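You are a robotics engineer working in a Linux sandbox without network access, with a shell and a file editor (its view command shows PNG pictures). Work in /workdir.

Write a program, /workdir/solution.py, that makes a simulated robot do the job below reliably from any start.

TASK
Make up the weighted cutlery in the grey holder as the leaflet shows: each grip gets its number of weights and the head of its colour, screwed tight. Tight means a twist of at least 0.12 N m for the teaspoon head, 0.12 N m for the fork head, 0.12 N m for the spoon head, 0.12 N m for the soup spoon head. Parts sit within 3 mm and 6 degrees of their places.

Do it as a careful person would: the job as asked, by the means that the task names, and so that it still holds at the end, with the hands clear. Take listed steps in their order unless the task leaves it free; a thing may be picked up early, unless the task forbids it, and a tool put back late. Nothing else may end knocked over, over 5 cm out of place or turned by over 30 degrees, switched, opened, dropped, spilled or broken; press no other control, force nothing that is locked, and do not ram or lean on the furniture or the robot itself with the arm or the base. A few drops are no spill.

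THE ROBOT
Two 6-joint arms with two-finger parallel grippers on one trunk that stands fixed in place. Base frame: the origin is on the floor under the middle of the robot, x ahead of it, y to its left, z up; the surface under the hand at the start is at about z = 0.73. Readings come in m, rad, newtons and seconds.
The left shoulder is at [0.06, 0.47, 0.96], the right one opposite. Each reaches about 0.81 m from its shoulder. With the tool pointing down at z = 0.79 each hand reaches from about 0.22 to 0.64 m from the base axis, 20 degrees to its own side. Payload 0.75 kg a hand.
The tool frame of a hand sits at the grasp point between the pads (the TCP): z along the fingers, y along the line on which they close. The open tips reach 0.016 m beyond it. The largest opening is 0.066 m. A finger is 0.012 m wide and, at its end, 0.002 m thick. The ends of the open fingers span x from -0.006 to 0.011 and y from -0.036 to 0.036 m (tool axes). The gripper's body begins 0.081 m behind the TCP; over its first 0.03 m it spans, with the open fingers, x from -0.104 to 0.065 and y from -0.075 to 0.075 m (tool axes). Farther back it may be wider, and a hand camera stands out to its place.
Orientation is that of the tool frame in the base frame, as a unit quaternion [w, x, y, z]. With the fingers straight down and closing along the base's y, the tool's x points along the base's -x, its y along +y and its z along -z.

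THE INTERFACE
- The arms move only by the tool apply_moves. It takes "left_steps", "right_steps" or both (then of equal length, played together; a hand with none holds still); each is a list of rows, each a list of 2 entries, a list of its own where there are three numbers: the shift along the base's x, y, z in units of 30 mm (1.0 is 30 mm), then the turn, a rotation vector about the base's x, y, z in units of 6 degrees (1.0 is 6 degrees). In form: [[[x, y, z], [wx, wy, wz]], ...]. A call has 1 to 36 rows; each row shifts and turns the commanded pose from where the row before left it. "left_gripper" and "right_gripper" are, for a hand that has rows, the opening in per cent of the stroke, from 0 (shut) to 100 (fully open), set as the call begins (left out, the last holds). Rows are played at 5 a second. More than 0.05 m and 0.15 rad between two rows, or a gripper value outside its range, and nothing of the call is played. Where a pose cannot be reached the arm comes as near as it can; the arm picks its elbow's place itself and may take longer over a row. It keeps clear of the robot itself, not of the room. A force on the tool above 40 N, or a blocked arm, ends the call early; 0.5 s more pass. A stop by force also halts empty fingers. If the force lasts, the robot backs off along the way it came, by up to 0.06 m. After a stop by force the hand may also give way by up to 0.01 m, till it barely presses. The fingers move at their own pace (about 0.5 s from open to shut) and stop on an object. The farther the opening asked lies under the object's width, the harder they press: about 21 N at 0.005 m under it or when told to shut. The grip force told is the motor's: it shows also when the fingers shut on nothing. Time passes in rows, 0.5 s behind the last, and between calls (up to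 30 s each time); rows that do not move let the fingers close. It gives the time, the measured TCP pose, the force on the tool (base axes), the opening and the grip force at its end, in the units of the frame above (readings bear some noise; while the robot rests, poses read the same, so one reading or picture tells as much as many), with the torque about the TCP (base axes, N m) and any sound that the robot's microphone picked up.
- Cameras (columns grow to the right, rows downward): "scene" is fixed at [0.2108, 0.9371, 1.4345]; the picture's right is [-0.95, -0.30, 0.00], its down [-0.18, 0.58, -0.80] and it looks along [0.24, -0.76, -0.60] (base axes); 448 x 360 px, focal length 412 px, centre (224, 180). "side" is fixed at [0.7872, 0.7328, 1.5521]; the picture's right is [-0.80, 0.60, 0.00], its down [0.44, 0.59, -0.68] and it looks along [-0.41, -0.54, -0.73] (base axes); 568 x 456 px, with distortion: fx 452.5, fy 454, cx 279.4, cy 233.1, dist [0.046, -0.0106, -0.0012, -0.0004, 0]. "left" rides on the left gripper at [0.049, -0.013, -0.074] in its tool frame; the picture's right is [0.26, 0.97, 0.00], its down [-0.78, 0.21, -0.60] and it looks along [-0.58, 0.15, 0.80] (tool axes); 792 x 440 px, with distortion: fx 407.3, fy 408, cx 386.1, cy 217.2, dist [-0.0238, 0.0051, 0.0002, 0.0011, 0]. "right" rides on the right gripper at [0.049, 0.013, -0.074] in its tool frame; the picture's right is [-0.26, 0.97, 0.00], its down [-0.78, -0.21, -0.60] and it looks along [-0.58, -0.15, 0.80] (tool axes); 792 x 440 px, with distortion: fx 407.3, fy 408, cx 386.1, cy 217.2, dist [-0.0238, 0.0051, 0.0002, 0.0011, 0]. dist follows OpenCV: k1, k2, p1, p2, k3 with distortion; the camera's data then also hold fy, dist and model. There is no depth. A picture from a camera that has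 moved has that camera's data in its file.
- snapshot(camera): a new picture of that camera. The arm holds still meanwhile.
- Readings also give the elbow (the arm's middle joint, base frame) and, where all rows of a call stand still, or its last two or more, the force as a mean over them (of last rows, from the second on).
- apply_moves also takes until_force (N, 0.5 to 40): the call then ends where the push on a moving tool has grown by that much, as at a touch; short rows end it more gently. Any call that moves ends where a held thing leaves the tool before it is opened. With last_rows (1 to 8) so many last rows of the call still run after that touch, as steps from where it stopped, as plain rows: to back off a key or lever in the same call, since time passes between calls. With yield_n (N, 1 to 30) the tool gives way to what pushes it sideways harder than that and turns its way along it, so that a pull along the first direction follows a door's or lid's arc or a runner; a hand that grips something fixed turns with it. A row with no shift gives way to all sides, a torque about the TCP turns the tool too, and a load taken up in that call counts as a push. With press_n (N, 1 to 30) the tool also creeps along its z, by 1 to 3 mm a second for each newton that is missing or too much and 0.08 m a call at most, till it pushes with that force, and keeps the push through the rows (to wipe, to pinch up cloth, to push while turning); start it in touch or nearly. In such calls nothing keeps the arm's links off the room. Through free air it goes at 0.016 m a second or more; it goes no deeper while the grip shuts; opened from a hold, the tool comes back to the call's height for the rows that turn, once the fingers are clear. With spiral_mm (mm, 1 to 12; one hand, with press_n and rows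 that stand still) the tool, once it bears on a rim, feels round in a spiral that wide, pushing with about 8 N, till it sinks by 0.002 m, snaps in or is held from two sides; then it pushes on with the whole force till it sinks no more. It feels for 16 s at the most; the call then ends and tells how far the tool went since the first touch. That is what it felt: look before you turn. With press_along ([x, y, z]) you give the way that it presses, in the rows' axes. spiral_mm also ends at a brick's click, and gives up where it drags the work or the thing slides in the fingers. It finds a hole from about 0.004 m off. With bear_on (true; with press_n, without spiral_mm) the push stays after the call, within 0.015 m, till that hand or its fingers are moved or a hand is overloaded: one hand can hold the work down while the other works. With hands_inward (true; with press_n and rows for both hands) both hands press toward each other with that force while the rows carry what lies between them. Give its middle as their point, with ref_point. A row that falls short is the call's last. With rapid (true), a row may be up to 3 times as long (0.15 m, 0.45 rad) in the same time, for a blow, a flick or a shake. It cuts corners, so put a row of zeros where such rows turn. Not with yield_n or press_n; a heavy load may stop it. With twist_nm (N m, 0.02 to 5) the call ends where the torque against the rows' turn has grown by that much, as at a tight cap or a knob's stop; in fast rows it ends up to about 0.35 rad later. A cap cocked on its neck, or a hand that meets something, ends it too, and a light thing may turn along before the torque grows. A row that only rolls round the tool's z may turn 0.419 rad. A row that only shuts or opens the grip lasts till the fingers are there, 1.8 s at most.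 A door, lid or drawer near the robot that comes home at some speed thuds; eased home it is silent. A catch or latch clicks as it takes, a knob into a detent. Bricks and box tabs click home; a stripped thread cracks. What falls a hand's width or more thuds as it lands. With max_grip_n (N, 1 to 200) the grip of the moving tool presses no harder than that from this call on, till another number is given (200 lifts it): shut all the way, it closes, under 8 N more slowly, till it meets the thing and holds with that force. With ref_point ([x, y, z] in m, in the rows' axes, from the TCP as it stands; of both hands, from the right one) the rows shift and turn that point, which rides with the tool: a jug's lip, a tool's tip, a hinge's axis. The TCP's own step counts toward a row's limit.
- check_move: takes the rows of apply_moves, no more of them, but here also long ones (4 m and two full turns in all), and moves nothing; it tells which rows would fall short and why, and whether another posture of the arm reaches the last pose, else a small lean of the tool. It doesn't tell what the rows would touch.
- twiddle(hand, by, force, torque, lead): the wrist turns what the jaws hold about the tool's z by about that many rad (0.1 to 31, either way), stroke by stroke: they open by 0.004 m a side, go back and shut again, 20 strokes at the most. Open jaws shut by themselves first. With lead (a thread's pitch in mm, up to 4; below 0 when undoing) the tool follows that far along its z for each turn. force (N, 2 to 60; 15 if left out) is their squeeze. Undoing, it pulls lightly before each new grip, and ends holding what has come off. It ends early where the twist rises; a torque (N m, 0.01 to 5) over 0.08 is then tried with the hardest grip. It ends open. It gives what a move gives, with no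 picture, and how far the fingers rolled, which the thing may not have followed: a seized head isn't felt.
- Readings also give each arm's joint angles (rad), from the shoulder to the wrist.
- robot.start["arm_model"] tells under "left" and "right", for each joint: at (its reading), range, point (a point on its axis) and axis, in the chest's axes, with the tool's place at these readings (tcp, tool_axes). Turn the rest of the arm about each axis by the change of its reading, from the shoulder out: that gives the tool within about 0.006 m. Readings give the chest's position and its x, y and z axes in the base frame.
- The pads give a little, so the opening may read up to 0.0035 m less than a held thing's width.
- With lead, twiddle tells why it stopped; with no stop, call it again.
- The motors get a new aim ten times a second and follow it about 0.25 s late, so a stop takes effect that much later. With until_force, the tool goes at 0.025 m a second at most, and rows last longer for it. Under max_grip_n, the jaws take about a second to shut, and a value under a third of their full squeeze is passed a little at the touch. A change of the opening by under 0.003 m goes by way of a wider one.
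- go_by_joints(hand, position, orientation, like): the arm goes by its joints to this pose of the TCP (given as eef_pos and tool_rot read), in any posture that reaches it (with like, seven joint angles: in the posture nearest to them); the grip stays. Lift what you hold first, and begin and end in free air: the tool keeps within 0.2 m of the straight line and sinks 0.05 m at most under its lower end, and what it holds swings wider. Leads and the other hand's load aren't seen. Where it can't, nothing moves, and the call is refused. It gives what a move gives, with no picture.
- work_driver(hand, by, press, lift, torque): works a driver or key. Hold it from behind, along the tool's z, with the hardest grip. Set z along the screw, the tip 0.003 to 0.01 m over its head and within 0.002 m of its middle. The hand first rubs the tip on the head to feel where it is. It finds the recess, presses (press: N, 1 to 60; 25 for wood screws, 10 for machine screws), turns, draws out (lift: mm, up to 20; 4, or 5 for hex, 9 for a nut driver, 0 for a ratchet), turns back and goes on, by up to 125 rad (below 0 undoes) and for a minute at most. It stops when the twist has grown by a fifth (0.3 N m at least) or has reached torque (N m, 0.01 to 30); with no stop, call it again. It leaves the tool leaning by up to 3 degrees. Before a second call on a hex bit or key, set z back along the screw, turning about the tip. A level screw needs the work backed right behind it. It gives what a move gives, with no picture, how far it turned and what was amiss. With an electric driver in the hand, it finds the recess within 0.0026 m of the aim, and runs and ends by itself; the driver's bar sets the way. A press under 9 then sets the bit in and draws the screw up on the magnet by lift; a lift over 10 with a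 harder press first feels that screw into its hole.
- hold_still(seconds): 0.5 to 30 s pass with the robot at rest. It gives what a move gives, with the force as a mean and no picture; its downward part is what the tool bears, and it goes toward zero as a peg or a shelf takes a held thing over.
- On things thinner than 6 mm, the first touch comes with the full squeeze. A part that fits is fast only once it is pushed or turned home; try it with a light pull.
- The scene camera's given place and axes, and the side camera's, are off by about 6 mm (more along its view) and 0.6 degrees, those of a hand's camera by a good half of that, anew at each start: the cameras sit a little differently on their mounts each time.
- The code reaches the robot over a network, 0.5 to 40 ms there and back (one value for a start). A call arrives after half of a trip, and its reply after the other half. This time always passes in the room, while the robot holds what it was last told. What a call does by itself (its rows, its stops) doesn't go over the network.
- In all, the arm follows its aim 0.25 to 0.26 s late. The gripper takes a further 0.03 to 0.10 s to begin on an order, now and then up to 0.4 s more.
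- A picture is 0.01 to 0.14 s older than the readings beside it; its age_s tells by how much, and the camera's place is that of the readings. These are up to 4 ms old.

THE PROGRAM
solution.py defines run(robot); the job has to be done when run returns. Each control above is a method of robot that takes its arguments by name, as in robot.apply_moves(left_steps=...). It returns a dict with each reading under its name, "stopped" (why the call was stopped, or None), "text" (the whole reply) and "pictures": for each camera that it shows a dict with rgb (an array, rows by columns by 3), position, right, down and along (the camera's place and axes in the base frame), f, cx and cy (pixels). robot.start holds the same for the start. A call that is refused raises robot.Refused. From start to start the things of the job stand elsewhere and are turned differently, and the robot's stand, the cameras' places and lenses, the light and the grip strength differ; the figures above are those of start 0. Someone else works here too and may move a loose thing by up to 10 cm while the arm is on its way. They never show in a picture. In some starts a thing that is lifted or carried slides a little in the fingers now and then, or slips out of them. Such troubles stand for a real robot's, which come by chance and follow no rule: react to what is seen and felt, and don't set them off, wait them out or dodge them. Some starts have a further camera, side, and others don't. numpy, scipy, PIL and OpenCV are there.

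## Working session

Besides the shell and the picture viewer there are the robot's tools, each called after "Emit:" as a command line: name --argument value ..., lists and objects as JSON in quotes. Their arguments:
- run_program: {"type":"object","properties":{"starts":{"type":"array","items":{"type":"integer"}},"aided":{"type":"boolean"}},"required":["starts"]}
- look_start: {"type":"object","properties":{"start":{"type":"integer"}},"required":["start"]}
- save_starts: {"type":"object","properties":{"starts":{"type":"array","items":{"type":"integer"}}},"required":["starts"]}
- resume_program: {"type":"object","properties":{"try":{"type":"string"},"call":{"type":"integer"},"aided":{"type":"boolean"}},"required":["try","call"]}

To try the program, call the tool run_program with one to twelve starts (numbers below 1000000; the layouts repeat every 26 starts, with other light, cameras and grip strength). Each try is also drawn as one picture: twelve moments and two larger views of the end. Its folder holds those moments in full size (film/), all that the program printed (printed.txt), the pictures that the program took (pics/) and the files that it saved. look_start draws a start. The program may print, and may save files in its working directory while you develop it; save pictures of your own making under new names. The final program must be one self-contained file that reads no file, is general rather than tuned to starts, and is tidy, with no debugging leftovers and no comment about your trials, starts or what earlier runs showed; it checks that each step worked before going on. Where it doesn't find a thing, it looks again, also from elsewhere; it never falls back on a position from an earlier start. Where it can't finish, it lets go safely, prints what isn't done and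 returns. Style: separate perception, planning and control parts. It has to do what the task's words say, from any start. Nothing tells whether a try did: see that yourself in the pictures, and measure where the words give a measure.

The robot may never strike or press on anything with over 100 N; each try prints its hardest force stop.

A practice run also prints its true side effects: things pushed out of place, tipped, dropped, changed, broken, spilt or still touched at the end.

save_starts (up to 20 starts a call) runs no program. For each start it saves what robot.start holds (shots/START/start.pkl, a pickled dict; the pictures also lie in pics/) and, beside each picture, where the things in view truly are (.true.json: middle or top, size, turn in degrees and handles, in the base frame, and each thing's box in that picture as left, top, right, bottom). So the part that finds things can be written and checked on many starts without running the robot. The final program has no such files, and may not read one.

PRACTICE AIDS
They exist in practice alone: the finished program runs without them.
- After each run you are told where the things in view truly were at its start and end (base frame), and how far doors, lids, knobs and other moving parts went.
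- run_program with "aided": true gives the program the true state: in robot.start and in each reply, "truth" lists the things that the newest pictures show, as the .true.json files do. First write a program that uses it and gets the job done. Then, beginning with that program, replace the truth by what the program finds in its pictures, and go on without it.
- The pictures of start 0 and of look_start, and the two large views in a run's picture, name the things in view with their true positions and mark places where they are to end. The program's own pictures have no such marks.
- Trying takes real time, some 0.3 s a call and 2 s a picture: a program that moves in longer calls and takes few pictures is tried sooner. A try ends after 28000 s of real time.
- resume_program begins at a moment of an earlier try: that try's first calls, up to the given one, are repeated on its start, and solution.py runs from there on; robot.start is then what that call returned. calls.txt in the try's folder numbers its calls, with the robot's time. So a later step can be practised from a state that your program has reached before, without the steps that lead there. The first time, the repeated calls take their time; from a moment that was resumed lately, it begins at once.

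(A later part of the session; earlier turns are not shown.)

```bash
cd /workdir && cat src/c_vision.py
```

```text
# ======================================================================================
# Perception: pictures, outlines and their fit
# ======================================================================================

LIGHT, DARK, RED, GOLD, GREEN, BLUE, WOOD = range(7)
TINT = {"yellow": GOLD, "green": GREEN, "blue": BLUE, "red": RED, "brass": GOLD, "wood": WOOD}
LABEL_X, LABEL_HALF = -34.1 * MM, np.array([8.2, 29.5, 0]) * MM


def socket_place(colour):
    """The middle of a socket's floor in the holder's frame."""
    return np.array([0.0, (1.5 - list(RECIPE).index(colour)) * SOCKET_PITCH, PLATE_TOP])


def label_place(colour):
    return socket_place(colour) + EX * LABEL_X


class Shape:
    """A thing's look: convex pieces, each with a tint, and coarse solids that hide what is behind."""

    def __init__(self, pieces):
        self.pieces = pieces
        slabs = np.array([EX, EY, EZ, unit(EX + EY), unit(EX - EY), EZ])
        normals = np.r_[slabs, -slabs]
        self.solids = np.array([np.c_[normals, -(corners @ normals.T).max(0)] for corners, _ in pieces])
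        self.tints = np.array([tint for _, tint in pieces])
        corners = np.concatenate([corners for corners, _ in pieces])
        self.middle = (corners.min(0) + corners.max(0)) / 2
        self.radius = np.linalg.norm(corners - self.middle, axis=1).max()


@functools.cache
def make_shape(kind, colour):
    if kind == "grip":
        half = GRIP_SIDE / 2
        return Shape([(rounded_box([-half, -half, 0], [half, half, GRIP_LENGTH], 5 * MM), TINT[colour])])
    if kind == "weight":
        r, h, c = WEIGHT_RADIUS, WEIGHT_LENGTH, 1 * MM
        return Shape([(lathe([(r - c, 0), (r, c), (r, h - c), (r - c, h)]), GOLD)])
    if kind == "head":
        r = COLLAR_RADIUS
        collar = lathe([(r, STUB_LENGTH), (r, COLLAR_TOP), (r / 2, COLLAR_TOP + 4 * MM)])
        stub = lathe([(STUB_RADIUS - MM, 0), (STUB_RADIUS, MM), (STUB_RADIUS, STUB_LENGTH)])
        return Shape([(collar, TINT[colour]), (stub, TINT[colour])])
    if kind == "rack":
        return Shape([(box(RACK_SIZE * [-0.5, -0.5, 0], RACK_SIZE * [0.5, 0.5, 1]), WOOD)])
    pieces = [(box([-11.8, side * 131.7, 0], [11.8, side * 153.7, 3]) * MM, DARK) for side in (-1, 1)]
    pieces += [(box([-45.3, y, 0], [27.65, y + 87.8, 6.3]) * MM, DARK) for y in (-131.7, -43.9, 43.9)]
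    for name in RECIPE:
        half = SOCKET_SIDE / 2
        pieces += [(socket_place(name) + box([-half, -half, 0], [half, half, SOCKET_RIM - PLATE_TOP]), DARK),
                   (label_place(name) + box(-LABEL_HALF, LABEL_HALF), TINT[name])]
    return Shape(pieces)


def planes_in(frame, solids):
    """Solids given in a frame, expressed in the frame's parent."""
    normals = solids[..., :3] @ frame[:3, :3].T
    return np.concatenate([normals, solids[..., 3:] - normals @ frame[:3, 3:]], -1)


def ray_depths(rays, solids):
    """For rays (x, y, 1) from the camera: the depth at which each enters each solid, or infinity."""
    planes = solids.transpose(1, 0, 2).astype(np.float32)
    slope = planes[..., :3] @ rays.T.astype(np.float32) + np.float32(1e-12)
    depth = -planes[..., 3:] / slope
    enter, leave = np.where(slope < 0, depth, 0).max(0), np.where(slope > 0, depth, np.inf).min(0)
    return np.where(enter <= leave, enter, np.inf).T


class View:
    """One picture of a hand camera, split into tints, with the arm's readings at that moment."""

    def __init__(self, arm, reading, picture):
        self.arm = arm
        self.joints = joints_read(reading, arm.hand)
        self.read = pose(camera_axes(picture) @ arm.mount[:3, :3].T, reading[arm.hand + "_eef_pos"])
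        self.width = reading[arm.hand + "_grip_width"]
        self.focal = np.array([picture["f"], picture.get("fy", picture["f"])])
        self.centre = np.array([picture["cx"], picture["cy"]])
        self.distortion = np.array(picture.get("dist", np.zeros(5)), float)
        self.rgb = np.ascontiguousarray(picture["rgb"])
        self.size = np.array(self.rgb.shape[1::-1])
        self.white, self.tints = self.split(self.rgb)
        self.fingers = np.array([faces(corners) for corners in finger_bodies(self.width)])
        self.jitter = np.zeros(6)
        self.camera = arm.true_pose(self.joints, self.read) @ arm.camera_mount()

    @staticmethod
    def split(rgb):
        """The colour of the table, and each pixel's tint after balancing by it."""
        image = cv2.GaussianBlur(rgb, (0, 0), 0.6).astype(np.float32)
        sample = image[::4, ::4].reshape(-1, 3)
        plain = sample[sample.min(1) >= 0.7 * sample.max(1)]
        white = np.median(plain[plain.max(1) >= 0.6 * np.percentile(plain.max(1), 95)], 0) + 1
        hue, saturation, value = cv2.split(cv2.cvtColor(image / white, cv2.COLOR_RGB2HSV))
        tints = np.where(value < 0.47, DARK, LIGHT).astype(np.uint8)
        lit = saturation * value > 0.05
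        for tint, low, high, least in ((RED, 0, 16, 0.42), (RED, 340, 360, 0.42), (WOOD, 22, 39, 0.25),
                                       (GOLD, 36, 62, 0.54), (GREEN, 100, 165, 0.34), (BLUE, 200, 245, 0.42)):
            tints[lit & (hue >= low) & (hue <= high) & (saturation > least)] = tint
        return white, tints

    def drop_picture(self):
        self.rgb = self.tints = None

    def local(self, frame):
        """A pose as the arm's model has to aim at it, near where this picture was taken."""
        modelled = self.arm.true_pose(self.joints, self.read) @ self.arm.camera_mount()
        return modelled @ inverse(self.camera) @ frame

    def project(self, points):
        """Pixels of points given in the camera's frame."""
        depth = np.maximum(points[..., 2], 1e-3)
        x, y = points[..., 0] / depth, points[..., 1] / depth
        k1, k2, p1, p2, _ = self.distortion
        square = np.minimum(x * x + y * y, 4.0)
        scale = 1 + square * (k1 + k2 * square) + 2 * (p2 * x + p1 * y)
        return np.stack([x * scale + p2 * square, y * scale + p1 * square], -1) * self.focal + self.centre

    def rays(self, pixels):
        rays = np.concatenate([(pixels - self.centre) / self.focal, np.ones_like(pixels[..., :1])], -1)
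        for _ in range(3):
            rays[..., :2] += (pixels - self.project(rays)) / self.focal
        return rays

    def on_level(self, pixels, z):
        """Where the rays through these pixels meet a level plane."""
        rays, eye = self.rays(np.asarray(pixels, float)) @ self.camera[:3, :3].T, self.camera[:3, 3]
        return eye + rays * (z - eye[2]) / np.minimum(rays[..., 2:], -0.02)

    def contains(self, pixels, border=3):
        return np.all((pixels >= border) & (pixels <= self.size - 1 - border), -1)

    def sample(self, image, pixels, how=cv2.INTER_LINEAR):
        return cv2.remap(image, pixels.astype(np.float32), None, how, borderMode=cv2.BORDER_REPLICATE)

    def finger_solids(self):
        return planes_in(inverse(self.arm.camera_mount()), self.fingers)

    def free_of_fingers(self):
        """A mask of the pixels that are well clear of the fingers."""
        coarse = grid(np.arange(0, self.size[1], 8.0), np.arange(0, self.size[0], 8.0))[:, ::-1] + 4
        free = np.isinf(ray_depths(self.rays(coarse), self.finger_solids())).all(1)
        free = cv2.erode(free.reshape(-1, len(range(0, self.size[0], 8))).astype(np.uint8), np.ones((5, 5)))
        return cv2.resize(free, None, fx=8, fy=8, interpolation=cv2.INTER_NEAREST)

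    def sharpened(self, pixels, normals, offsets):
        """Edge offsets along the normals, refined to the middle of the step in colour."""
        steps = np.arange(-2.5, 2.6, 0.5)
        for _ in range(2):
            line = pixels[:, None] + (offsets[:, None] + steps)[..., None] * normals[:, None]
            profile = self.sample(self.rgb, line).astype(float)
            rise = np.einsum("nsc,nc->ns", np.diff(profile, axis=1), profile[:, -1] - profile[:, 0])
            rise = np.maximum(rise, 0) ** 1.5 + 1e-9
            offsets = offsets + rise @ (steps[1:] - 0.25) / rise.sum(1)
        return offsets

    def edges(self, pixels, normals, tints, reach):
        """Along each normal, the nearest place where the tint ends, and whether there is one."""
        steps = np.arange(-reach - 2, reach + 3)
        line = pixels[:, None] + steps[:, None] * normals[:, None]
        seen = self.sample(self.tints, line, cv2.INTER_NEAREST)
        inside = seen == tints[:, None]
        outside = ~inside & self.contains(line, 0)
        ends = inside[:, :-3] & inside[:, 1:-2] & outside[:, 2:-1] & outside[:, 3:]
        places = steps[1:-2] + 0.5
        nearest = np.where(ends, np.abs(places), np.inf).argmin(1)
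        return self.sharpened(pixels, normals, places[nearest]), ends.any(1)


def outline(view, shape, placed):
    """Points on the outlines of a shape placed in the camera's frame: place, pixel, normal, piece."""
    found = []
    for index, (corners, _) in enumerate(shape.pieces):
        points = carried(placed, corners)
        if points[:, 2].min() < 0.01:
            continue
        flat = points[:, :2] / points[:, 2:] * view.focal
        order = cv2.convexHull(flat.astype(np.float32), returnPoints=False).ravel()
        run = np.r_[0, np.cumsum(np.linalg.norm(np.roll(flat[order], -1, 0) - flat[order], axis=1))]
        if run[-1] < 12:
            continue
        at = np.arange(1.0, run[-1], np.clip(run[-1] / 70, 3.0, 9.0))
        side = np.searchsorted(run, at, "right") - 1
        start, end = points[order[side]], points[np.roll(order, -1)[side]]
        share = ((at - run[side]) / (run[side + 1] - run[side]))[:, None]
        share = share * start[:, 2:] / (share * start[:, 2:] + (1 - share) * end[:, 2:])
        found.append(np.c_[start + share * (end - start), end - start, np.full(len(at), index)])
    found = np.concatenate(found) if found else np.zeros((0, 7))
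    pixels = view.project(found[:, :3])
    found, pixels = found[view.contains(pixels)], pixels[view.contains(pixels)]
    along = unit(view.project(found[:, :3] + 1e-4 * unit(found[:, 3:6])) - pixels)
    return found[:, :3], pixels, along[:, ::-1] * [1, -1], found[:, 6].astype(int)


def pixel_slopes(view, places, normals, origin):
    """How pixels move along their normals when the points are nudged about an origin."""
    pull = np.c_[normals * view.focal, -np.sum(normals * view.focal * places[:, :2], 1) / places[:, 2]]
    pull /= places[:, 2:]
    return np.c_[np.cross(places - origin, pull), pull]


def edge_rows(view, shape, placed, others, reach):
    """Slopes and offsets of the outline's edges that were found, and how many were to be seen.

    others holds the solids of all else in the camera's frame, and their tints.
    """
    places, pixels, normals, piece = outline(view, shape, placed)
    if len(places) == 0:
        return np.zeros((0, 6)), np.zeros(0), 0
    solids = np.concatenate([planes_in(placed, shape.solids), others[0]])
    tints, own = np.r_[shape.tints, others[1]], shape.tints[piece]
    foreign = np.arange(len(solids)) != piece[:, None]
    rays, outward = places / places[:, 2:], np.c_[normals / view.focal, np.zeros(len(normals))]
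    beyond, within = ray_depths(rays + 3 * outward, solids), ray_depths(rays - 2 * outward, solids)
    hidden = np.minimum(beyond, within) < places[:, 2:] * 0.975
    merged = np.isfinite(beyond) & ((tints == own[:, None]) | (own[:, None] == DARK))
    clear = ~np.any((hidden | merged) & foreign, 1)
    if not clear.any():
        return np.zeros((0, 6)), np.zeros(0), 0
    places, pixels, normals = places[clear], pixels[clear], normals[clear]
    offsets, found = view.edges(pixels, normals, own[clear], reach)
    return pixel_slopes(view, places, normals, placed[:3, 3])[found], offsets[found], len(places)


class Fit:
    """A shape's pose fitted to its outline in one or more views.

    sights is a list of (view, camera pose, others). spread tells how far each part of the twist may
    go from the guess, and search how far off the outline is looked for at first.
    """

    EDGE_NOISE, SWELL = 0.5, 0.3

    def __init__(self, shape, guess, spread, sights, search):
        self.pose = guess
        for share in (1.0, 0.7, 0.3, 0.0):
            rows = []
            for view, camera, others in sights:
                placed = inverse(camera) @ self.pose
                depth = max(carried(placed, shape.middle)[2], 0.05)
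                reach = int(np.clip(share * search * view.focal[0] / depth, 3, 45))
                slopes, offsets, count = edge_rows(view, shape, placed, others, reach)
                rows.append((slopes @ np.kron(np.eye(2), camera[:3, :3].T), offsets, count, reach))
            step = self.step(rows, difference(self.pose, guess), spread)
            self.pose = nudged(self.pose, step)
        self.rows = [(slopes, offsets - slopes @ step) for slopes, offsets, _, _ in rows]
        self.expected = np.array([row[2] for row in rows])
        self.matched = np.array([np.sum(np.abs(offsets) < 1.3) for _, offsets in self.rows])
        self.quality = self.matched.sum() / max(self.expected.sum(), 1)
        self.convincing = self.quality >= 0.55 and self.matched.sum() >= 12
        self.beyond_doubt = self.quality >= 0.8 and self.matched.sum() >= min(60, 0.6 * sum(
            len(outline(view, shape, inverse(camera) @ self.pose)[0]) for view, camera, _ in sights))

    def step(self, rows, drift, spread):
        slopes, offsets = (np.concatenate([row[k] for row in rows]) for k in (0, 1))
        scale = np.concatenate([np.full(len(row[1]), row[3] / 3.0) for row in rows])
        step = np.zeros(6)
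        for narrowing in (1.5, 1.0, 0.7):
            noise = self.EDGE_NOISE * scale
            weights = 1 / (1 + ((offsets - slopes @ step) / (narrowing * scale)) ** 2) ** 2 / noise ** 2
            normal = slopes.T @ (slopes * weights[:, None]) + np.diag(spread ** -2.0)
            step = np.linalg.solve(normal, slopes.T @ (weights * offsets) - drift / spread ** 2)
        return step

    def evidence(self, index):
        """One view's edges boiled down to (A, b): a twist x from the pose costs |A x - b|^2."""
        slopes, offsets = self.rows[index]
        weights = 1 / (1 + (offsets / 0.8) ** 2) / self.EDGE_NOISE
        table = np.c_[np.ones(len(offsets)), slopes, offsets] * weights[:, None]
        upper = np.linalg.qr(np.r_[table, np.diag([1 / self.SWELL] + [1e-6] * 7)], "r")
        return upper[1:7, 1:7], upper[1:7, 7]


def finger_edges(width):
    """Points on the fingers' straight outline edges, and the edges' directions, in the tool frame."""
    lines = [([-0.3, -0.1, 16.0], [-20.35, 5.4, -40.0], np.linspace(0.06, 0.9, 16)),
             ([6.5, 0.05, 15.1], [-0.3, -0.1, 14.7], np.linspace(0.25, 0.8, 6)),
             ([16.2, 16.9, -20.0], [8.8, 1.74, 16.0], np.linspace(0.2, 0.94, 12))]
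    points = np.concatenate([a + np.outer(t, np.subtract(b, a)) for a, b, t in lines]) * MM + EY * 0.495 * width
    along = np.concatenate([np.tile(np.subtract(b, a), (len(t), 1)) for a, b, t in lines])
    return np.r_[points, points * [1, -1, 1]], unit(np.r_[along, along * [-1, 1, -1]])


def fit_mount(arm, views):
    """Finds the camera's place on the hand from the outline of the open fingers."""
    points, along = finger_edges(views[0].width)
    view = views[0]
    bright = np.mean([v.rgb.max(2) / v.white.max() for v in views], 0).astype(np.float32)
    dark = np.log(cv2.GaussianBlur(bright, (0, 0), 0.6) + 0.12)

    def seen_from(mount):
        places = carried(inverse(mount), points)
        pixels = view.project(places)
        ahead = unit(view.project(places + 1e-4 * along @ mount[:3, :3]) - pixels)
        return places, pixels, np.c_[-ahead[:, 1], ahead[:, 0]]

    places, _, normals = seen_from(arm.mount)
    shifts = grid(*[np.arange(-11, 11.1, 1.0) * MM] * 3)
    pixels = view.project(places - (shifts @ arm.mount[:3, :3])[:, None])
    contrast = view.sample(dark, pixels + 4 * normals) - view.sample(dark, pixels - 4 * normals)
    twist = np.r_[np.zeros(3), shifts[np.clip(contrast, -0.3, 0.6).mean(1).argmax()]]
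    prior = np.diag(arm.SPREAD[arm.MOUNT] ** -2.0)
    for reach in (8, 6, 4, 3, 3):
        mount = nudged(arm.mount, twist)
        places, pixels, normals = seen_from(mount)
        steps = np.arange(-reach - 2, reach + 2.1, 0.5)
        rise = np.diff(view.sample(bright, pixels[:, None] + steps[:, None] * normals[:, None]), axis=1)
        peak = steps[cv2.blur(rise, (3, 1)).argmax(1)]
        near = np.maximum(rise, 0) * (np.abs(steps[1:] - 0.5 - peak[:, None]) < 1.6) + 1e-9
        offsets = near @ (steps[1:] - 0.25) / near.sum(1)
        slopes = -pixel_slopes(view, places, normals, 0.0) @ np.kron(np.eye(2), mount[:3, :3].T)
        weights = view.contains(pixels, 6) * (near.sum(1) > 0.1) / (1 + (offsets / (reach / 4)) ** 2)
        information = slopes.T @ (slopes * weights[:, None]) + prior
        twist = twist + np.linalg.solve(information, slopes.T @ (weights * offsets) - prior @ twist)
    arm.errors[arm.MOUNT] = arm.prior[arm.MOUNT] = twist
    floor = np.diag(np.r_[np.full(3, 0.1 * DEG), np.full(3, 0.2 * MM)] ** 2)
    arm.information[arm.MOUNT, arm.MOUNT] = np.linalg.inv(np.linalg.inv(information) + floor)
    return weights.mean() > 0.5
```

```bash
cd /workdir && cat src/d_world.py
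```

```text
# ======================================================================================
# Perception: the things on the table and the arms' errors, estimated together
# ======================================================================================

Sighting = namedtuple("Sighting", "view thing relative weights target")
JITTER = np.r_[np.full(3, 0.07 * DEG), np.full(3, 0.35 * MM)]
SIGHTING_FLOOR = np.r_[np.full(3, 0.1 * DEG), np.full(3, 0.15 * MM)]
HALF_WIDTH = {"grip": GRIP_SIDE / 2, "weight": WEIGHT_RADIUS, "head": COLLAR_RADIUS}


def freedom(tilt, yaw, level, height):
    """A spread for a twist, given in degrees and mm."""
    return np.array([tilt * DEG, tilt * DEG, yaw * DEG, level * MM, level * MM, height * MM])


class Thing:
    """Something on the table. Its pose may depart from the first guess by about its spread."""

    def __init__(self, kind, colour, frame, spread=None):
        self.kind, self.colour, self.shape = kind, colour, make_shape(kind, colour)
        self.pose = self.guess = frame
        self.spread = self.resting_spread() if spread is None else spread
        self.seated = False
        self.end_known = kind != "grip" or self.upright
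        self.misses = 0

    def __str__(self):
        return f"{self.colour} {self.kind}"

    @property
    def upright(self):
        return self.pose[2, 2] > 0.8

    @property
    def middle(self):
        return carried(self.pose, self.shape.middle)

    def frames(self):
        """The thing's pose and, for a lying one that looks the same either way, that pose end for end."""
        flipped = self.pose @ pose(about(EX, np.pi), 2 * self.shape.middle)
        return [self.pose] + [flipped] * (not self.upright and (self.kind == "weight" or not self.end_known))

    def cone(self, view):
        """The direction of the thing from a camera and the angle within which it lies."""
        offset = self.middle - view.camera[:3, 3]
        return unit(offset), np.arcsin(min((self.shape.radius + 5 * MM) / np.linalg.norm(offset), 1.0))

    def overlaps(self, other, view):
        (own, own_angle), (their, their_angle) = self.cone(view), other.cone(view)
        return own @ their > np.cos(own_angle + their_angle)

    def may_show_in(self, view):
        place = carried(inverse(view.camera), self.middle)
        return place[2] > 0 and view.contains(view.project(place),
                                              -view.focal[0] * self.shape.radius / max(place[2], 0.02))

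    def resting_spread(self):
        if not self.upright:
            return freedom(6 if self.kind == "head" else 1, 60, 100, 3)
        if self.kind == "head":
            return freedom(0.7, 0.1, 100, 5)
        return freedom(0.1, 0.1 if self.kind == "weight" else 60, 100, 0.15)

    def loose_spread(self):
        """How far the thing may seem off in one picture, through the camera's errors and its own."""
        return np.minimum(self.spread + freedom(0.7, 0, 3, 2), freedom(10, 15, 8, 4))


def postures(kind):
    """Ways in which a thing can rest on the table: its turn and the height of its middle."""
    middle = make_shape(kind, "wood").middle[2]
    yaws = {"grip": np.arange(0, 90, 22.5), "rack": np.arange(-90, 90, 7.5)}.get(kind, [0])
    standing = [(about(EZ, yaw * DEG), middle + base) for yaw in yaws for base in (0, PLATE_TOP)[:1 + (kind == "head")]]
    yaws = {"grip": np.arange(0, 180, 10), "head": np.arange(0, 360, 30), "weight": np.arange(0, 180, 30)}
    return standing + [(about(EZ, yaw * DEG) @ about(EY, np.pi / 2), HALF_WIDTH[kind])
                       for yaw in yaws.get(kind, [])]


def head_on(grip, gap=0.0):
    """The head of a grip, that far from home."""
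    head = Thing("head", grip.colour, grip.pose @ pose(place=EZ * (GRIP_LENGTH - STUB_LENGTH + gap)),
                 freedom(1.5, 0.1, 2, 3))
    head.seated = True
    return head


def silhouette(view, things, tint):
    """The pixels that these things cover with a tint."""
    mask, back = np.zeros(view.tints.shape, np.uint8), inverse(view.camera)
    for points in (carried(back @ thing.pose, corners) for thing in things
                   for corners, own in thing.shape.pieces if own == tint):
        if points[:, 2].min() > 0.01:
            hull = cv2.convexHull(np.round(view.project(points) * 4).astype(np.int32))
            cv2.fillConvexPoly(mask, hull, 1, shift=2)
    return mask


def blobs(mask, least):
    """The pixel lists of a mask's larger patches, largest first."""
    mask = cv2.morphologyEx(mask.astype(np.uint8), cv2.MORPH_OPEN, np.ones((3, 3), np.uint8))
    count, labels, stats, _ = cv2.connectedComponentsWithStats(mask, connectivity=4)
    order = [k for k in np.argsort(-stats[:, 4]) if k > 0 and stats[k, 4] >= least]
    return [cv2.findNonZero((labels == k).astype(np.uint8)).reshape(-1, 2) for k in order]


def holder_guesses(view):
    """Poses of the holder that pairs of its coloured labels suggest."""
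    labels = []
    for colour in RECIPE:
        for pixels in blobs(cv2.dilate((view.tints == TINT[colour]).astype(np.uint8), np.ones((3, 3))), 150):
            points = view.on_level(pixels, TABLE_Z + PLATE_TOP)[:, :2].astype(np.float32)
            middle, sides, _ = cv2.minAreaRect(points)
            if 45 * MM < max(sides) < 75 * MM and 11 * MM < min(sides) < 26 * MM:
                labels.append((label_place(colour)[:2], np.array(middle)))
    guesses = []
    for own, seen in labels:
        for own_other, seen_other in labels:
            gap = own[1] - own_other[1]
            if gap > 0 and abs(np.linalg.norm(seen - seen_other) / gap - 1) < 0.15:
                turn = about(EZ, heading(seen - seen_other) - np.pi / 2)
                place = (seen + seen_other - turn[:2, :2] @ (own + own_other)) / 2
                guesses.append((gap, pose(turn, [*place, TABLE_Z])))
    return [frame for _, frame in sorted(guesses, key=lambda guess: -guess[0])[:3]]


def raised_points(views):
    """Places of distinct marks that two views agree on and that lie above the table."""
    finder, matcher = cv2.SIFT_create(700), cv2.BFMatcher()
    marks = []
    for view in views:
        keys, descriptors = finder.detectAndCompute(cv2.cvtColor(view.rgb, cv2.COLOR_RGB2GRAY), None)
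        if len(keys) > 10:
            rays = unit(view.rays(np.array([key.pt for key in keys]))) @ view.camera[:3, :3].T
            marks.append((view.camera[:3, 3], rays, descriptors))
    points = [np.zeros((0, 3))]
    for index, (eye, rays, descriptors) in enumerate(marks):
        for other_eye, other_rays, other_descriptors in marks[:index]:
            pairs = [(best.queryIdx, best.trainIdx) for best, second
                     in matcher.knnMatch(descriptors, other_descriptors, 2) if best.distance < 0.8 * second.distance]
            pairs = np.array(pairs, int).reshape(-1, 2)
            a, b = rays[pairs[:, 0]], other_rays[pairs[:, 1]]
            normal = np.cross(a, b)
            square = np.sum(normal ** 2, 1) + 1e-12
            found = eye + a * (np.sum(np.cross(other_eye - eye, b) * normal, 1) / square)[:, None]
            points.append(found[(np.abs(unit(normal) @ (other_eye - eye)) < 4 * MM) & (square > 0.03)])
    points = np.concatenate(points)
    low, high = np.r_[TABLE_AREA[0], TABLE_Z + 0.045], np.r_[TABLE_AREA[1] + [0.15, 0], TABLE_Z + 0.3]
    return points[np.all((points > low) & (points < high), 1)]


def find_leaflet(views):
    """The corners of the standing leaflet, on the safe side, from the marks printed on it."""
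    points = raised_points(views)
    if len(points) < 30:
        return None
    turns = about(EZ, np.arange(-45, 45.1, 1.0) * DEG) @ about(EY, LEAFLET_LEAN)
    depths = np.sort(turns[..., 0] @ points.T)
    counts = np.array([np.searchsorted(row, row + 8 * MM) - np.arange(len(row)) for row in depths])
    best, start = np.unravel_index(counts.argmax(), counts.shape)
    normal, across, upward = turns[best].T
    sheet = points[np.abs(points @ normal - depths[best, start] - 4 * MM) < 5 * MM]
    if len(sheet) < 30:
        return None
    foot = sheet.mean(0) - upward * (sheet[:, 2].mean() - TABLE_Z) / upward[2]
    first, last = np.percentile((sheet - foot) @ across, [1, 99])
    ends = min(first - 0.02, last - LEAFLET_SIZE[0]), max(last + 0.02, first + LEAFLET_SIZE[0])
    return foot + grid(ends, [0, LEAFLET_SIZE[1]]) @ np.array([across, upward])


class World:
    """All that the pictures have shown."""

    def __init__(self, arms):
        self.arms = arms
        self.things, self.sightings = [], []
        self.holder = self.leaflet = None

    def loose(self, kind, colour=None):
        return [t for t in self.things if t.kind == kind and colour in (None, t.colour) and not t.seated]

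    def replace(self, old, new):
        """Old sightings stay with the old record, where they still tell about the arms."""
        self.things = [t for t in self.things if t is not old] + ([new] if new else [])

    def hiding(self, view, thing, apart, held):
        """The solids that may hide a thing in a view, in the camera's frame, and their tints."""
        back = inverse(view.camera)
        others = [t for t in [*self.things, *held] if t is not thing and t is not apart and t.overlaps(thing, view)]
        solids = [view.finger_solids()] + [planes_in(back @ t.pose, t.shape.solids) for t in others]
        tints = [np.full(len(solids[0]), DARK)] + [t.shape.tints for t in others]
        return np.concatenate(solids), np.concatenate(tints)

    def fit(self, thing, views, search, spread=None, apart=None, held=()):
        sights = [(view, view.camera, self.hiding(view, thing, apart, held)) for view in views]
        return Fit(thing.shape, thing.pose, thing.loose_spread() if spread is None else spread, sights, search)

    def record(self, view, thing, fit, index=0):
        weights, target = fit.evidence(index)
        turn = np.kron(np.eye(2), view.camera[:3, :3])
        white = np.linalg.inv(np.linalg.cholesky(np.eye(6) + (weights * SIGHTING_FLOOR ** 2) @ weights.T))
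        self.sightings = [s for s in self.sightings if s.view is not view or s.thing is not thing]
        self.sightings.append(Sighting(view, thing, inverse(view.camera) @ fit.pose,
                                       white @ weights @ turn, white @ target))

    def track(self, view, search=5 * MM, held=()):
        """Looks for the known things where they should be; returns the fits of those that were."""
        found = {}
        for thing in self.things:
            if thing.may_show_in(view):
                fit = self.fit(thing, [view], search, held=held)
                if fit.convincing:
                    self.record(view, thing, fit)
                    thing.misses, found[thing] = 0, fit
                elif fit.expected.sum() >= 20 and fit.quality < 0.25:
                    thing.misses += 1
        return found

    def update(self, views, held=()):
        """Takes in new views; gives the things that were seen again, and those that are new."""
        seen = {thing for view in views for thing in self.track(view, held=held)}
        self.solve()
        self.place_cameras(views)
        self.things = [t for t in self.things if t.misses < 2 or t.seated or t.kind not in HALF_WIDTH]
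        new = [] if held else self.discover(views)
        if new:
            self.solve()
        return seen, new

    def measure(self, view, thing):
        """Fits a loose part afresh in a close view; gives its record, a new one if it has shifted, or None."""
        yaws = (0, -30, 30) if thing.kind == "grip" and thing.upright else (0,)
        trials = [Thing(thing.kind, thing.colour, nudged(thing.pose, freedom(0, yaw, 0, 0))) for yaw in yaws]
        spread = np.minimum(thing.resting_spread() + freedom(0.3, 0, 0, 1), freedom(8, 20, 12, 4))
        fits = [self.fit(trial, [view], search, spread, apart=thing)
                for trial, search in [(trials[0], 3 * MM)] + [(trial, 10 * MM) for trial in trials]]
        fit = fits[0] if fits[0].quality > 0.8 else max(fits, key=lambda fit: fit.quality)
        if not fit.convincing:
            return None
        ends = np.array([0.0, 2 * thing.shape.middle[2]])[:, None] * EZ
        shift = np.linalg.norm(carried(fit.pose, ends) - carried(thing.pose, ends), axis=1).max()
        yaw = abs(difference(fit.pose, thing.pose)[2]) * (thing.kind == "grip")
        if shift > 3.5 * MM or yaw > 6 * DEG:
            moved = Thing(thing.kind, thing.colour,
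                          nudged(thing.guess, difference(fit.pose, thing.guess) * [0, 0, 1, 1, 1, 0]))
            moved.pose, moved.end_known = fit.pose, thing.end_known
            self.replace(thing, moved)
            thing = moved
        self.record(view, thing, fit)
        return thing

    def present_pose(self, view, thing, spread, held=()):
        """Where a thing that has some play is in this very view, or None if it can't be made out."""
        fit = self.fit(thing, [view], 5 * MM, spread, held=held)
        return fit.pose if fit.convincing else None

    def head_gap(self, view, grip):
        """A grip's head as a view from the side shows it, and how far it is from home, or None for that."""
        trials = [head_on(grip, share * THREAD_LENGTH) for share in (0.0, 0.5, 1.0)]
        fit = max((self.fit(head, [view], 4 * MM, freedom(1.5, 0.1, 2, 2)) for head in trials),
                  key=lambda fit: fit.quality)
        if not fit.convincing:
            return trials[-1], None
        gap = (inverse(trials[0].pose) @ fit.pose)[2, 3]
        return head_on(grip, gap), gap

    def held_pose(self, view, thing, expected):
        """Where a held part is in the tool frame, as seen near where it is expected, or None."""
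        camera = view.arm.camera_mount()
        probe = Thing(thing.kind, thing.colour, view.camera @ inverse(camera) @ expected)
        sights = [(view, camera, self.hiding(view, probe, None, ()))]
        best = None
        for tilt, shift, search in ((2, 1.2, 2), (6, 4, 5), (15, 10, 12)):
            spread = np.r_[np.array([0.7, tilt, 0.7]) * DEG, np.array([shift, 0.7, shift]) * MM]
            fit = Fit(thing.shape, expected, spread, sights, search * MM)
            if best is None or fit.matched.sum() > best.matched.sum() + 2:
                best = fit
            if best.quality >= 0.8:
                break
        return best.pose if best.convincing else None

    def find_bore(self, grip, views):
        """Turns the record of a lying grip so that its z points to the end with the bore, if that shows."""
        ring, evidence = lathe([(1, 0)], 12), 0.0
        for view, (height, sign) in itertools.product(views, ((0, -1), (GRIP_LENGTH, 1))):
            placed = inverse(view.camera) @ grip.pose
            places = carried(placed, np.r_[6 * MM * ring, 11.5 * MM * ring] + EZ * height)
            pixels, facing = view.project(places), -sign * placed[:3, 2] @ unit(places[0])
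            solids = self.hiding(view, grip, None, ())[0]
            hidden = np.any(ray_depths(places / places[:, 2:], solids) < places[:, 2:])
            if facing > 0.3 and view.contains(pixels).all() and not hidden:
                inner, outer = view.sample(view.rgb, pixels[None])[0].max(1).reshape(2, -1).astype(float)
                darkness = np.percentile(inner, 25) / (np.median(outer) + 1)
                evidence += sign * np.clip(0.8 - darkness, -0.15, 0.4) * facing
        if abs(evidence) > 0.06:
            turned = Thing("grip", grip.colour, grip.frames()[int(evidence < 0)])
            turned.end_known = True
            self.replace(grip, turned)

    def sight_holder(self, view):
        """Finds the holder in a view by its labels, however far off the camera still is."""
        for frame in holder_guesses(view):
            candidate = Thing("holder", "grey", frame)
            fit = self.fit(candidate, [view], 8 * MM, freedom(4, 4, 20, 20), apart=self.holder)
            if fit.convincing and fit.matched.sum() >= 80:
                if self.holder is None:
                    self.holder = candidate
                    self.things.append(candidate)
                self.record(view, self.holder, fit)
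                return True
        return False

    def behind_leaflet(self, view, point):
        if self.leaflet is None:
            return False
        corner, eye = self.leaflet[0], view.camera[:3, 3]
        sides = np.c_[self.leaflet[1] - corner, self.leaflet[2] - corner, eye - point]
        shares = np.linalg.solve(sides, eye - corner)
        return bool(np.all((shares > 0) & (shares < 1)))

    def candidates(self, view, pixels, tint):
        """The things and postures whose silhouettes best match a patch of a tint."""
        kinds = [("rack", "wood")] * (tint == WOOD) + [("weight", "brass")] * (tint == GOLD)
        done = [(t.kind, t.colour) for t in self.things if t.seated]
        kinds += [(kind, colour) for kind in ("grip", "head") for colour in RECIPE
                  if TINT[colour] == tint and (kind, colour) not in done]
        ranked = []
        for kind, colour in kinds:
            shape = make_shape(kind, colour)
            for turn, height in postures(kind):
                middle = view.on_level(pixels.mean(0), TABLE_Z + height)
                inside = np.all((middle[:2] > TABLE_AREA[0]) & (middle[:2] < TABLE_AREA[1]))
                if inside and not self.behind_leaflet(view, middle):
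                    thing = Thing(kind, colour, pose(turn, middle - turn @ shape.middle))
                    mask = silhouette(view, [thing], tint)
                    shared = np.count_nonzero(mask[pixels[:, 1], pixels[:, 0]])
                    overlap = shared / (cv2.countNonZero(mask) + len(pixels) - shared)
                    ranked.append((overlap + 0.1 * thing.upright, thing))
        ranked.sort(key=lambda entry: -entry[0])
        return [thing for overlap, thing in ranked[:4] if overlap > 0.55]

    def discover(self, views, agreement=0.62):
        """Adds things for the coloured patches that no known thing accounts for."""
        found = []
        for view in views:
            for tint in (WOOD, RED, GREEN, BLUE, GOLD):
                if tint == WOOD and self.loose("rack"):
                    continue
                known = cv2.dilate(silhouette(view, self.things, tint), np.ones((7, 7)))
                for pixels in blobs((view.tints == tint) & (known == 0), 1500 if tint == WOOD else 70):
                    thing = self.identify(self.candidates(view, pixels, tint), view, views, agreement)
                    found += [thing] if thing else []
        return found

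    def identify(self, candidates, source, views, agreement):
        """Keeps the candidate that the views bear out best, if they agree on it well enough."""
        trials = []
        for thing in candidates:
            spread = np.minimum(thing.spread, freedom(6, 20, 15, 5))
            first = self.fit(thing, [source], 7 * MM, spread)
            if first.quality >= 0.55 and first.matched.sum() >= 8:
                thing.pose = first.pose
                showing = [view for view in views if view is source or thing.may_show_in(view)]
                trials.append((thing, showing, self.fit(thing, showing, 6 * MM, spread)))
        if not trials:
            return None
        thing, views, fit = max(trials, key=lambda trial: trial[2].quality + 0.05 * trial[0].upright)
        thing.pose = fit.pose
        views = [view for view, count in zip(views, fit.expected) if count >= 12]
        singles = [self.fit(thing, [view], 5 * MM) for view in views]
        good = [single.convincing for single in singles]
        sure = sum(good) >= 2 and np.mean(good) >= 0.6 or good == [True] and singles[0].beyond_doubt
        if not sure or fit.quality < agreement:
            return None
        if thing.kind != "weight":
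            self.things = [t for t in self.things if t not in self.loose(thing.kind, thing.colour)]
        self.things.append(thing)
        for view, single in zip(views, singles):
            if single.convincing:
                self.record(view, thing, single)
        return thing

    def review(self, views, agreement=0.65):
        """Strikes out the parts that the views, taken together, do not bear out."""
        for thing in self.loose("weight") + self.loose("grip") + self.loose("head"):
            showing = [view for view in views if thing.may_show_in(view)]
            if showing and self.fit(thing, showing, 2 * MM).quality < agreement:
                self.replace(thing, None)
                self.sightings = [s for s in self.sightings if s.thing is not thing]

    def solve(self, rounds=2):
        """Adjusts the arms' errors, each view's jitter and the things' poses to all sightings."""
        if not self.sightings:
            return
        views = list(dict.fromkeys(s.view for s in self.sightings))
        things = list(dict.fromkeys(s.thing for s in self.sightings))
        arms = list(self.arms.values())
        by_view = np.array([views.index(s.view) for s in self.sightings])
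        by_thing = np.array([things.index(s.thing) for s in self.sightings])
        by_arm = np.array([arms.index(s.view.arm) for s in self.sightings])
        relative, weights, target = (np.array([s[k] for s in self.sightings]) for k in (2, 3, 4))
        first_thing = 18 * len(arms) + 6 * len(views)
        columns = np.c_[18 * by_arm[:, None] + np.arange(18), 18 * len(arms) + 6 * by_view[:, None] + np.arange(6),
                        first_thing + 6 * by_thing[:, None] + np.arange(6)]
        spreads = np.concatenate([JITTER] * len(views) + [t.spread for t in things])
        prior = sparse.block_diag([arm.information for arm in arms] + [sparse.diags(spreads ** -2.0)], "csr")
        for _ in range(rounds):
            cameras, slopes = (part[by_view] for part in self.place_cameras(views))
            poses = np.array([t.pose for t in things])[by_thing]
            misfit = times(weights, difference(inverse(cameras) @ poses, relative)) - target
            on_thing = weights @ np.kron(np.eye(2), transposed(cameras[:, :3, :3]))
            on_view = -on_thing
            on_view[..., :3] += on_thing[..., 3:] @ cross_matrix(poses[:, :3, 3] - cameras[:, :3, 3])
            trust = (1 + np.sum(misfit ** 2, 1) / 16) ** -0.5
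            entries = np.concatenate([on_view @ slopes, on_view, on_thing], 2) * trust[:, None, None]
            table = sparse.csr_matrix((entries.ravel(), np.repeat(columns, 6, 0).ravel(),
                                       np.arange(0, entries.size + 1, 30)), (misfit.size, prior.shape[0]))
            drift = np.concatenate([arm.errors - arm.prior for arm in arms] + [view.jitter for view in views]
                                   + [difference(t.pose, t.guess) for t in things])
            pull = table.T @ (misfit * trust[:, None]).ravel() + prior @ drift
            step = -spsolve((table.T @ table + prior).tocsc(), pull)
            for arm, change in zip(arms, step[:18 * len(arms)].reshape(-1, 18)):
                arm.errors = arm.errors + change
            for view, change in zip(views, step[18 * len(arms):first_thing].reshape(-1, 6)):
                view.jitter = view.jitter + change
            for thing, change in zip(things, step[first_thing:].reshape(-1, 6)):
                thing.pose = nudged(thing.pose, change)
        self.place_cameras(views)

    def place_cameras(self, views):
        """Brings the views' camera poses up to date; returns them and their slopes in the arms' errors."""
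        cameras, slopes = np.zeros((len(views), 4, 4)), np.zeros((len(views), 6, 18))
        for arm in self.arms.values():
            own = [k for k, view in enumerate(views) if view.arm is arm]
            if own:
                cameras[own], slopes[own] = arm.camera(np.array([views[k].joints for k in own]),
                                                       np.array([views[k].read for k in own]))
        cameras = nudged(cameras, np.array([view.jitter for view in views]))
        for view, camera in zip(views, cameras):
            view.camera = camera
        return cameras, slopes

    def calibrate(self, views):
        """Learns the arms' errors from the holder alone; says whether each arm has seen it."""
        seen = [view for view in views if self.sight_holder(view)]
        self.solve(25)
        self.place_cameras(views)
        return all(any(view.arm is arm for view in seen) for arm in self.arms.values())

    def take_stock(self, views):
        """Finds all things in a series of views, in two passes; the first sharpens the cameras' poses."""
        for agreement in (0.0, 0.62):
            self.discover(views, agreement)
            for view in views:
                self.track(view, 7 * MM)
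            self.solve(6)
            self.place_cameras(views)
            if not agreement:
                self.review(views)
```

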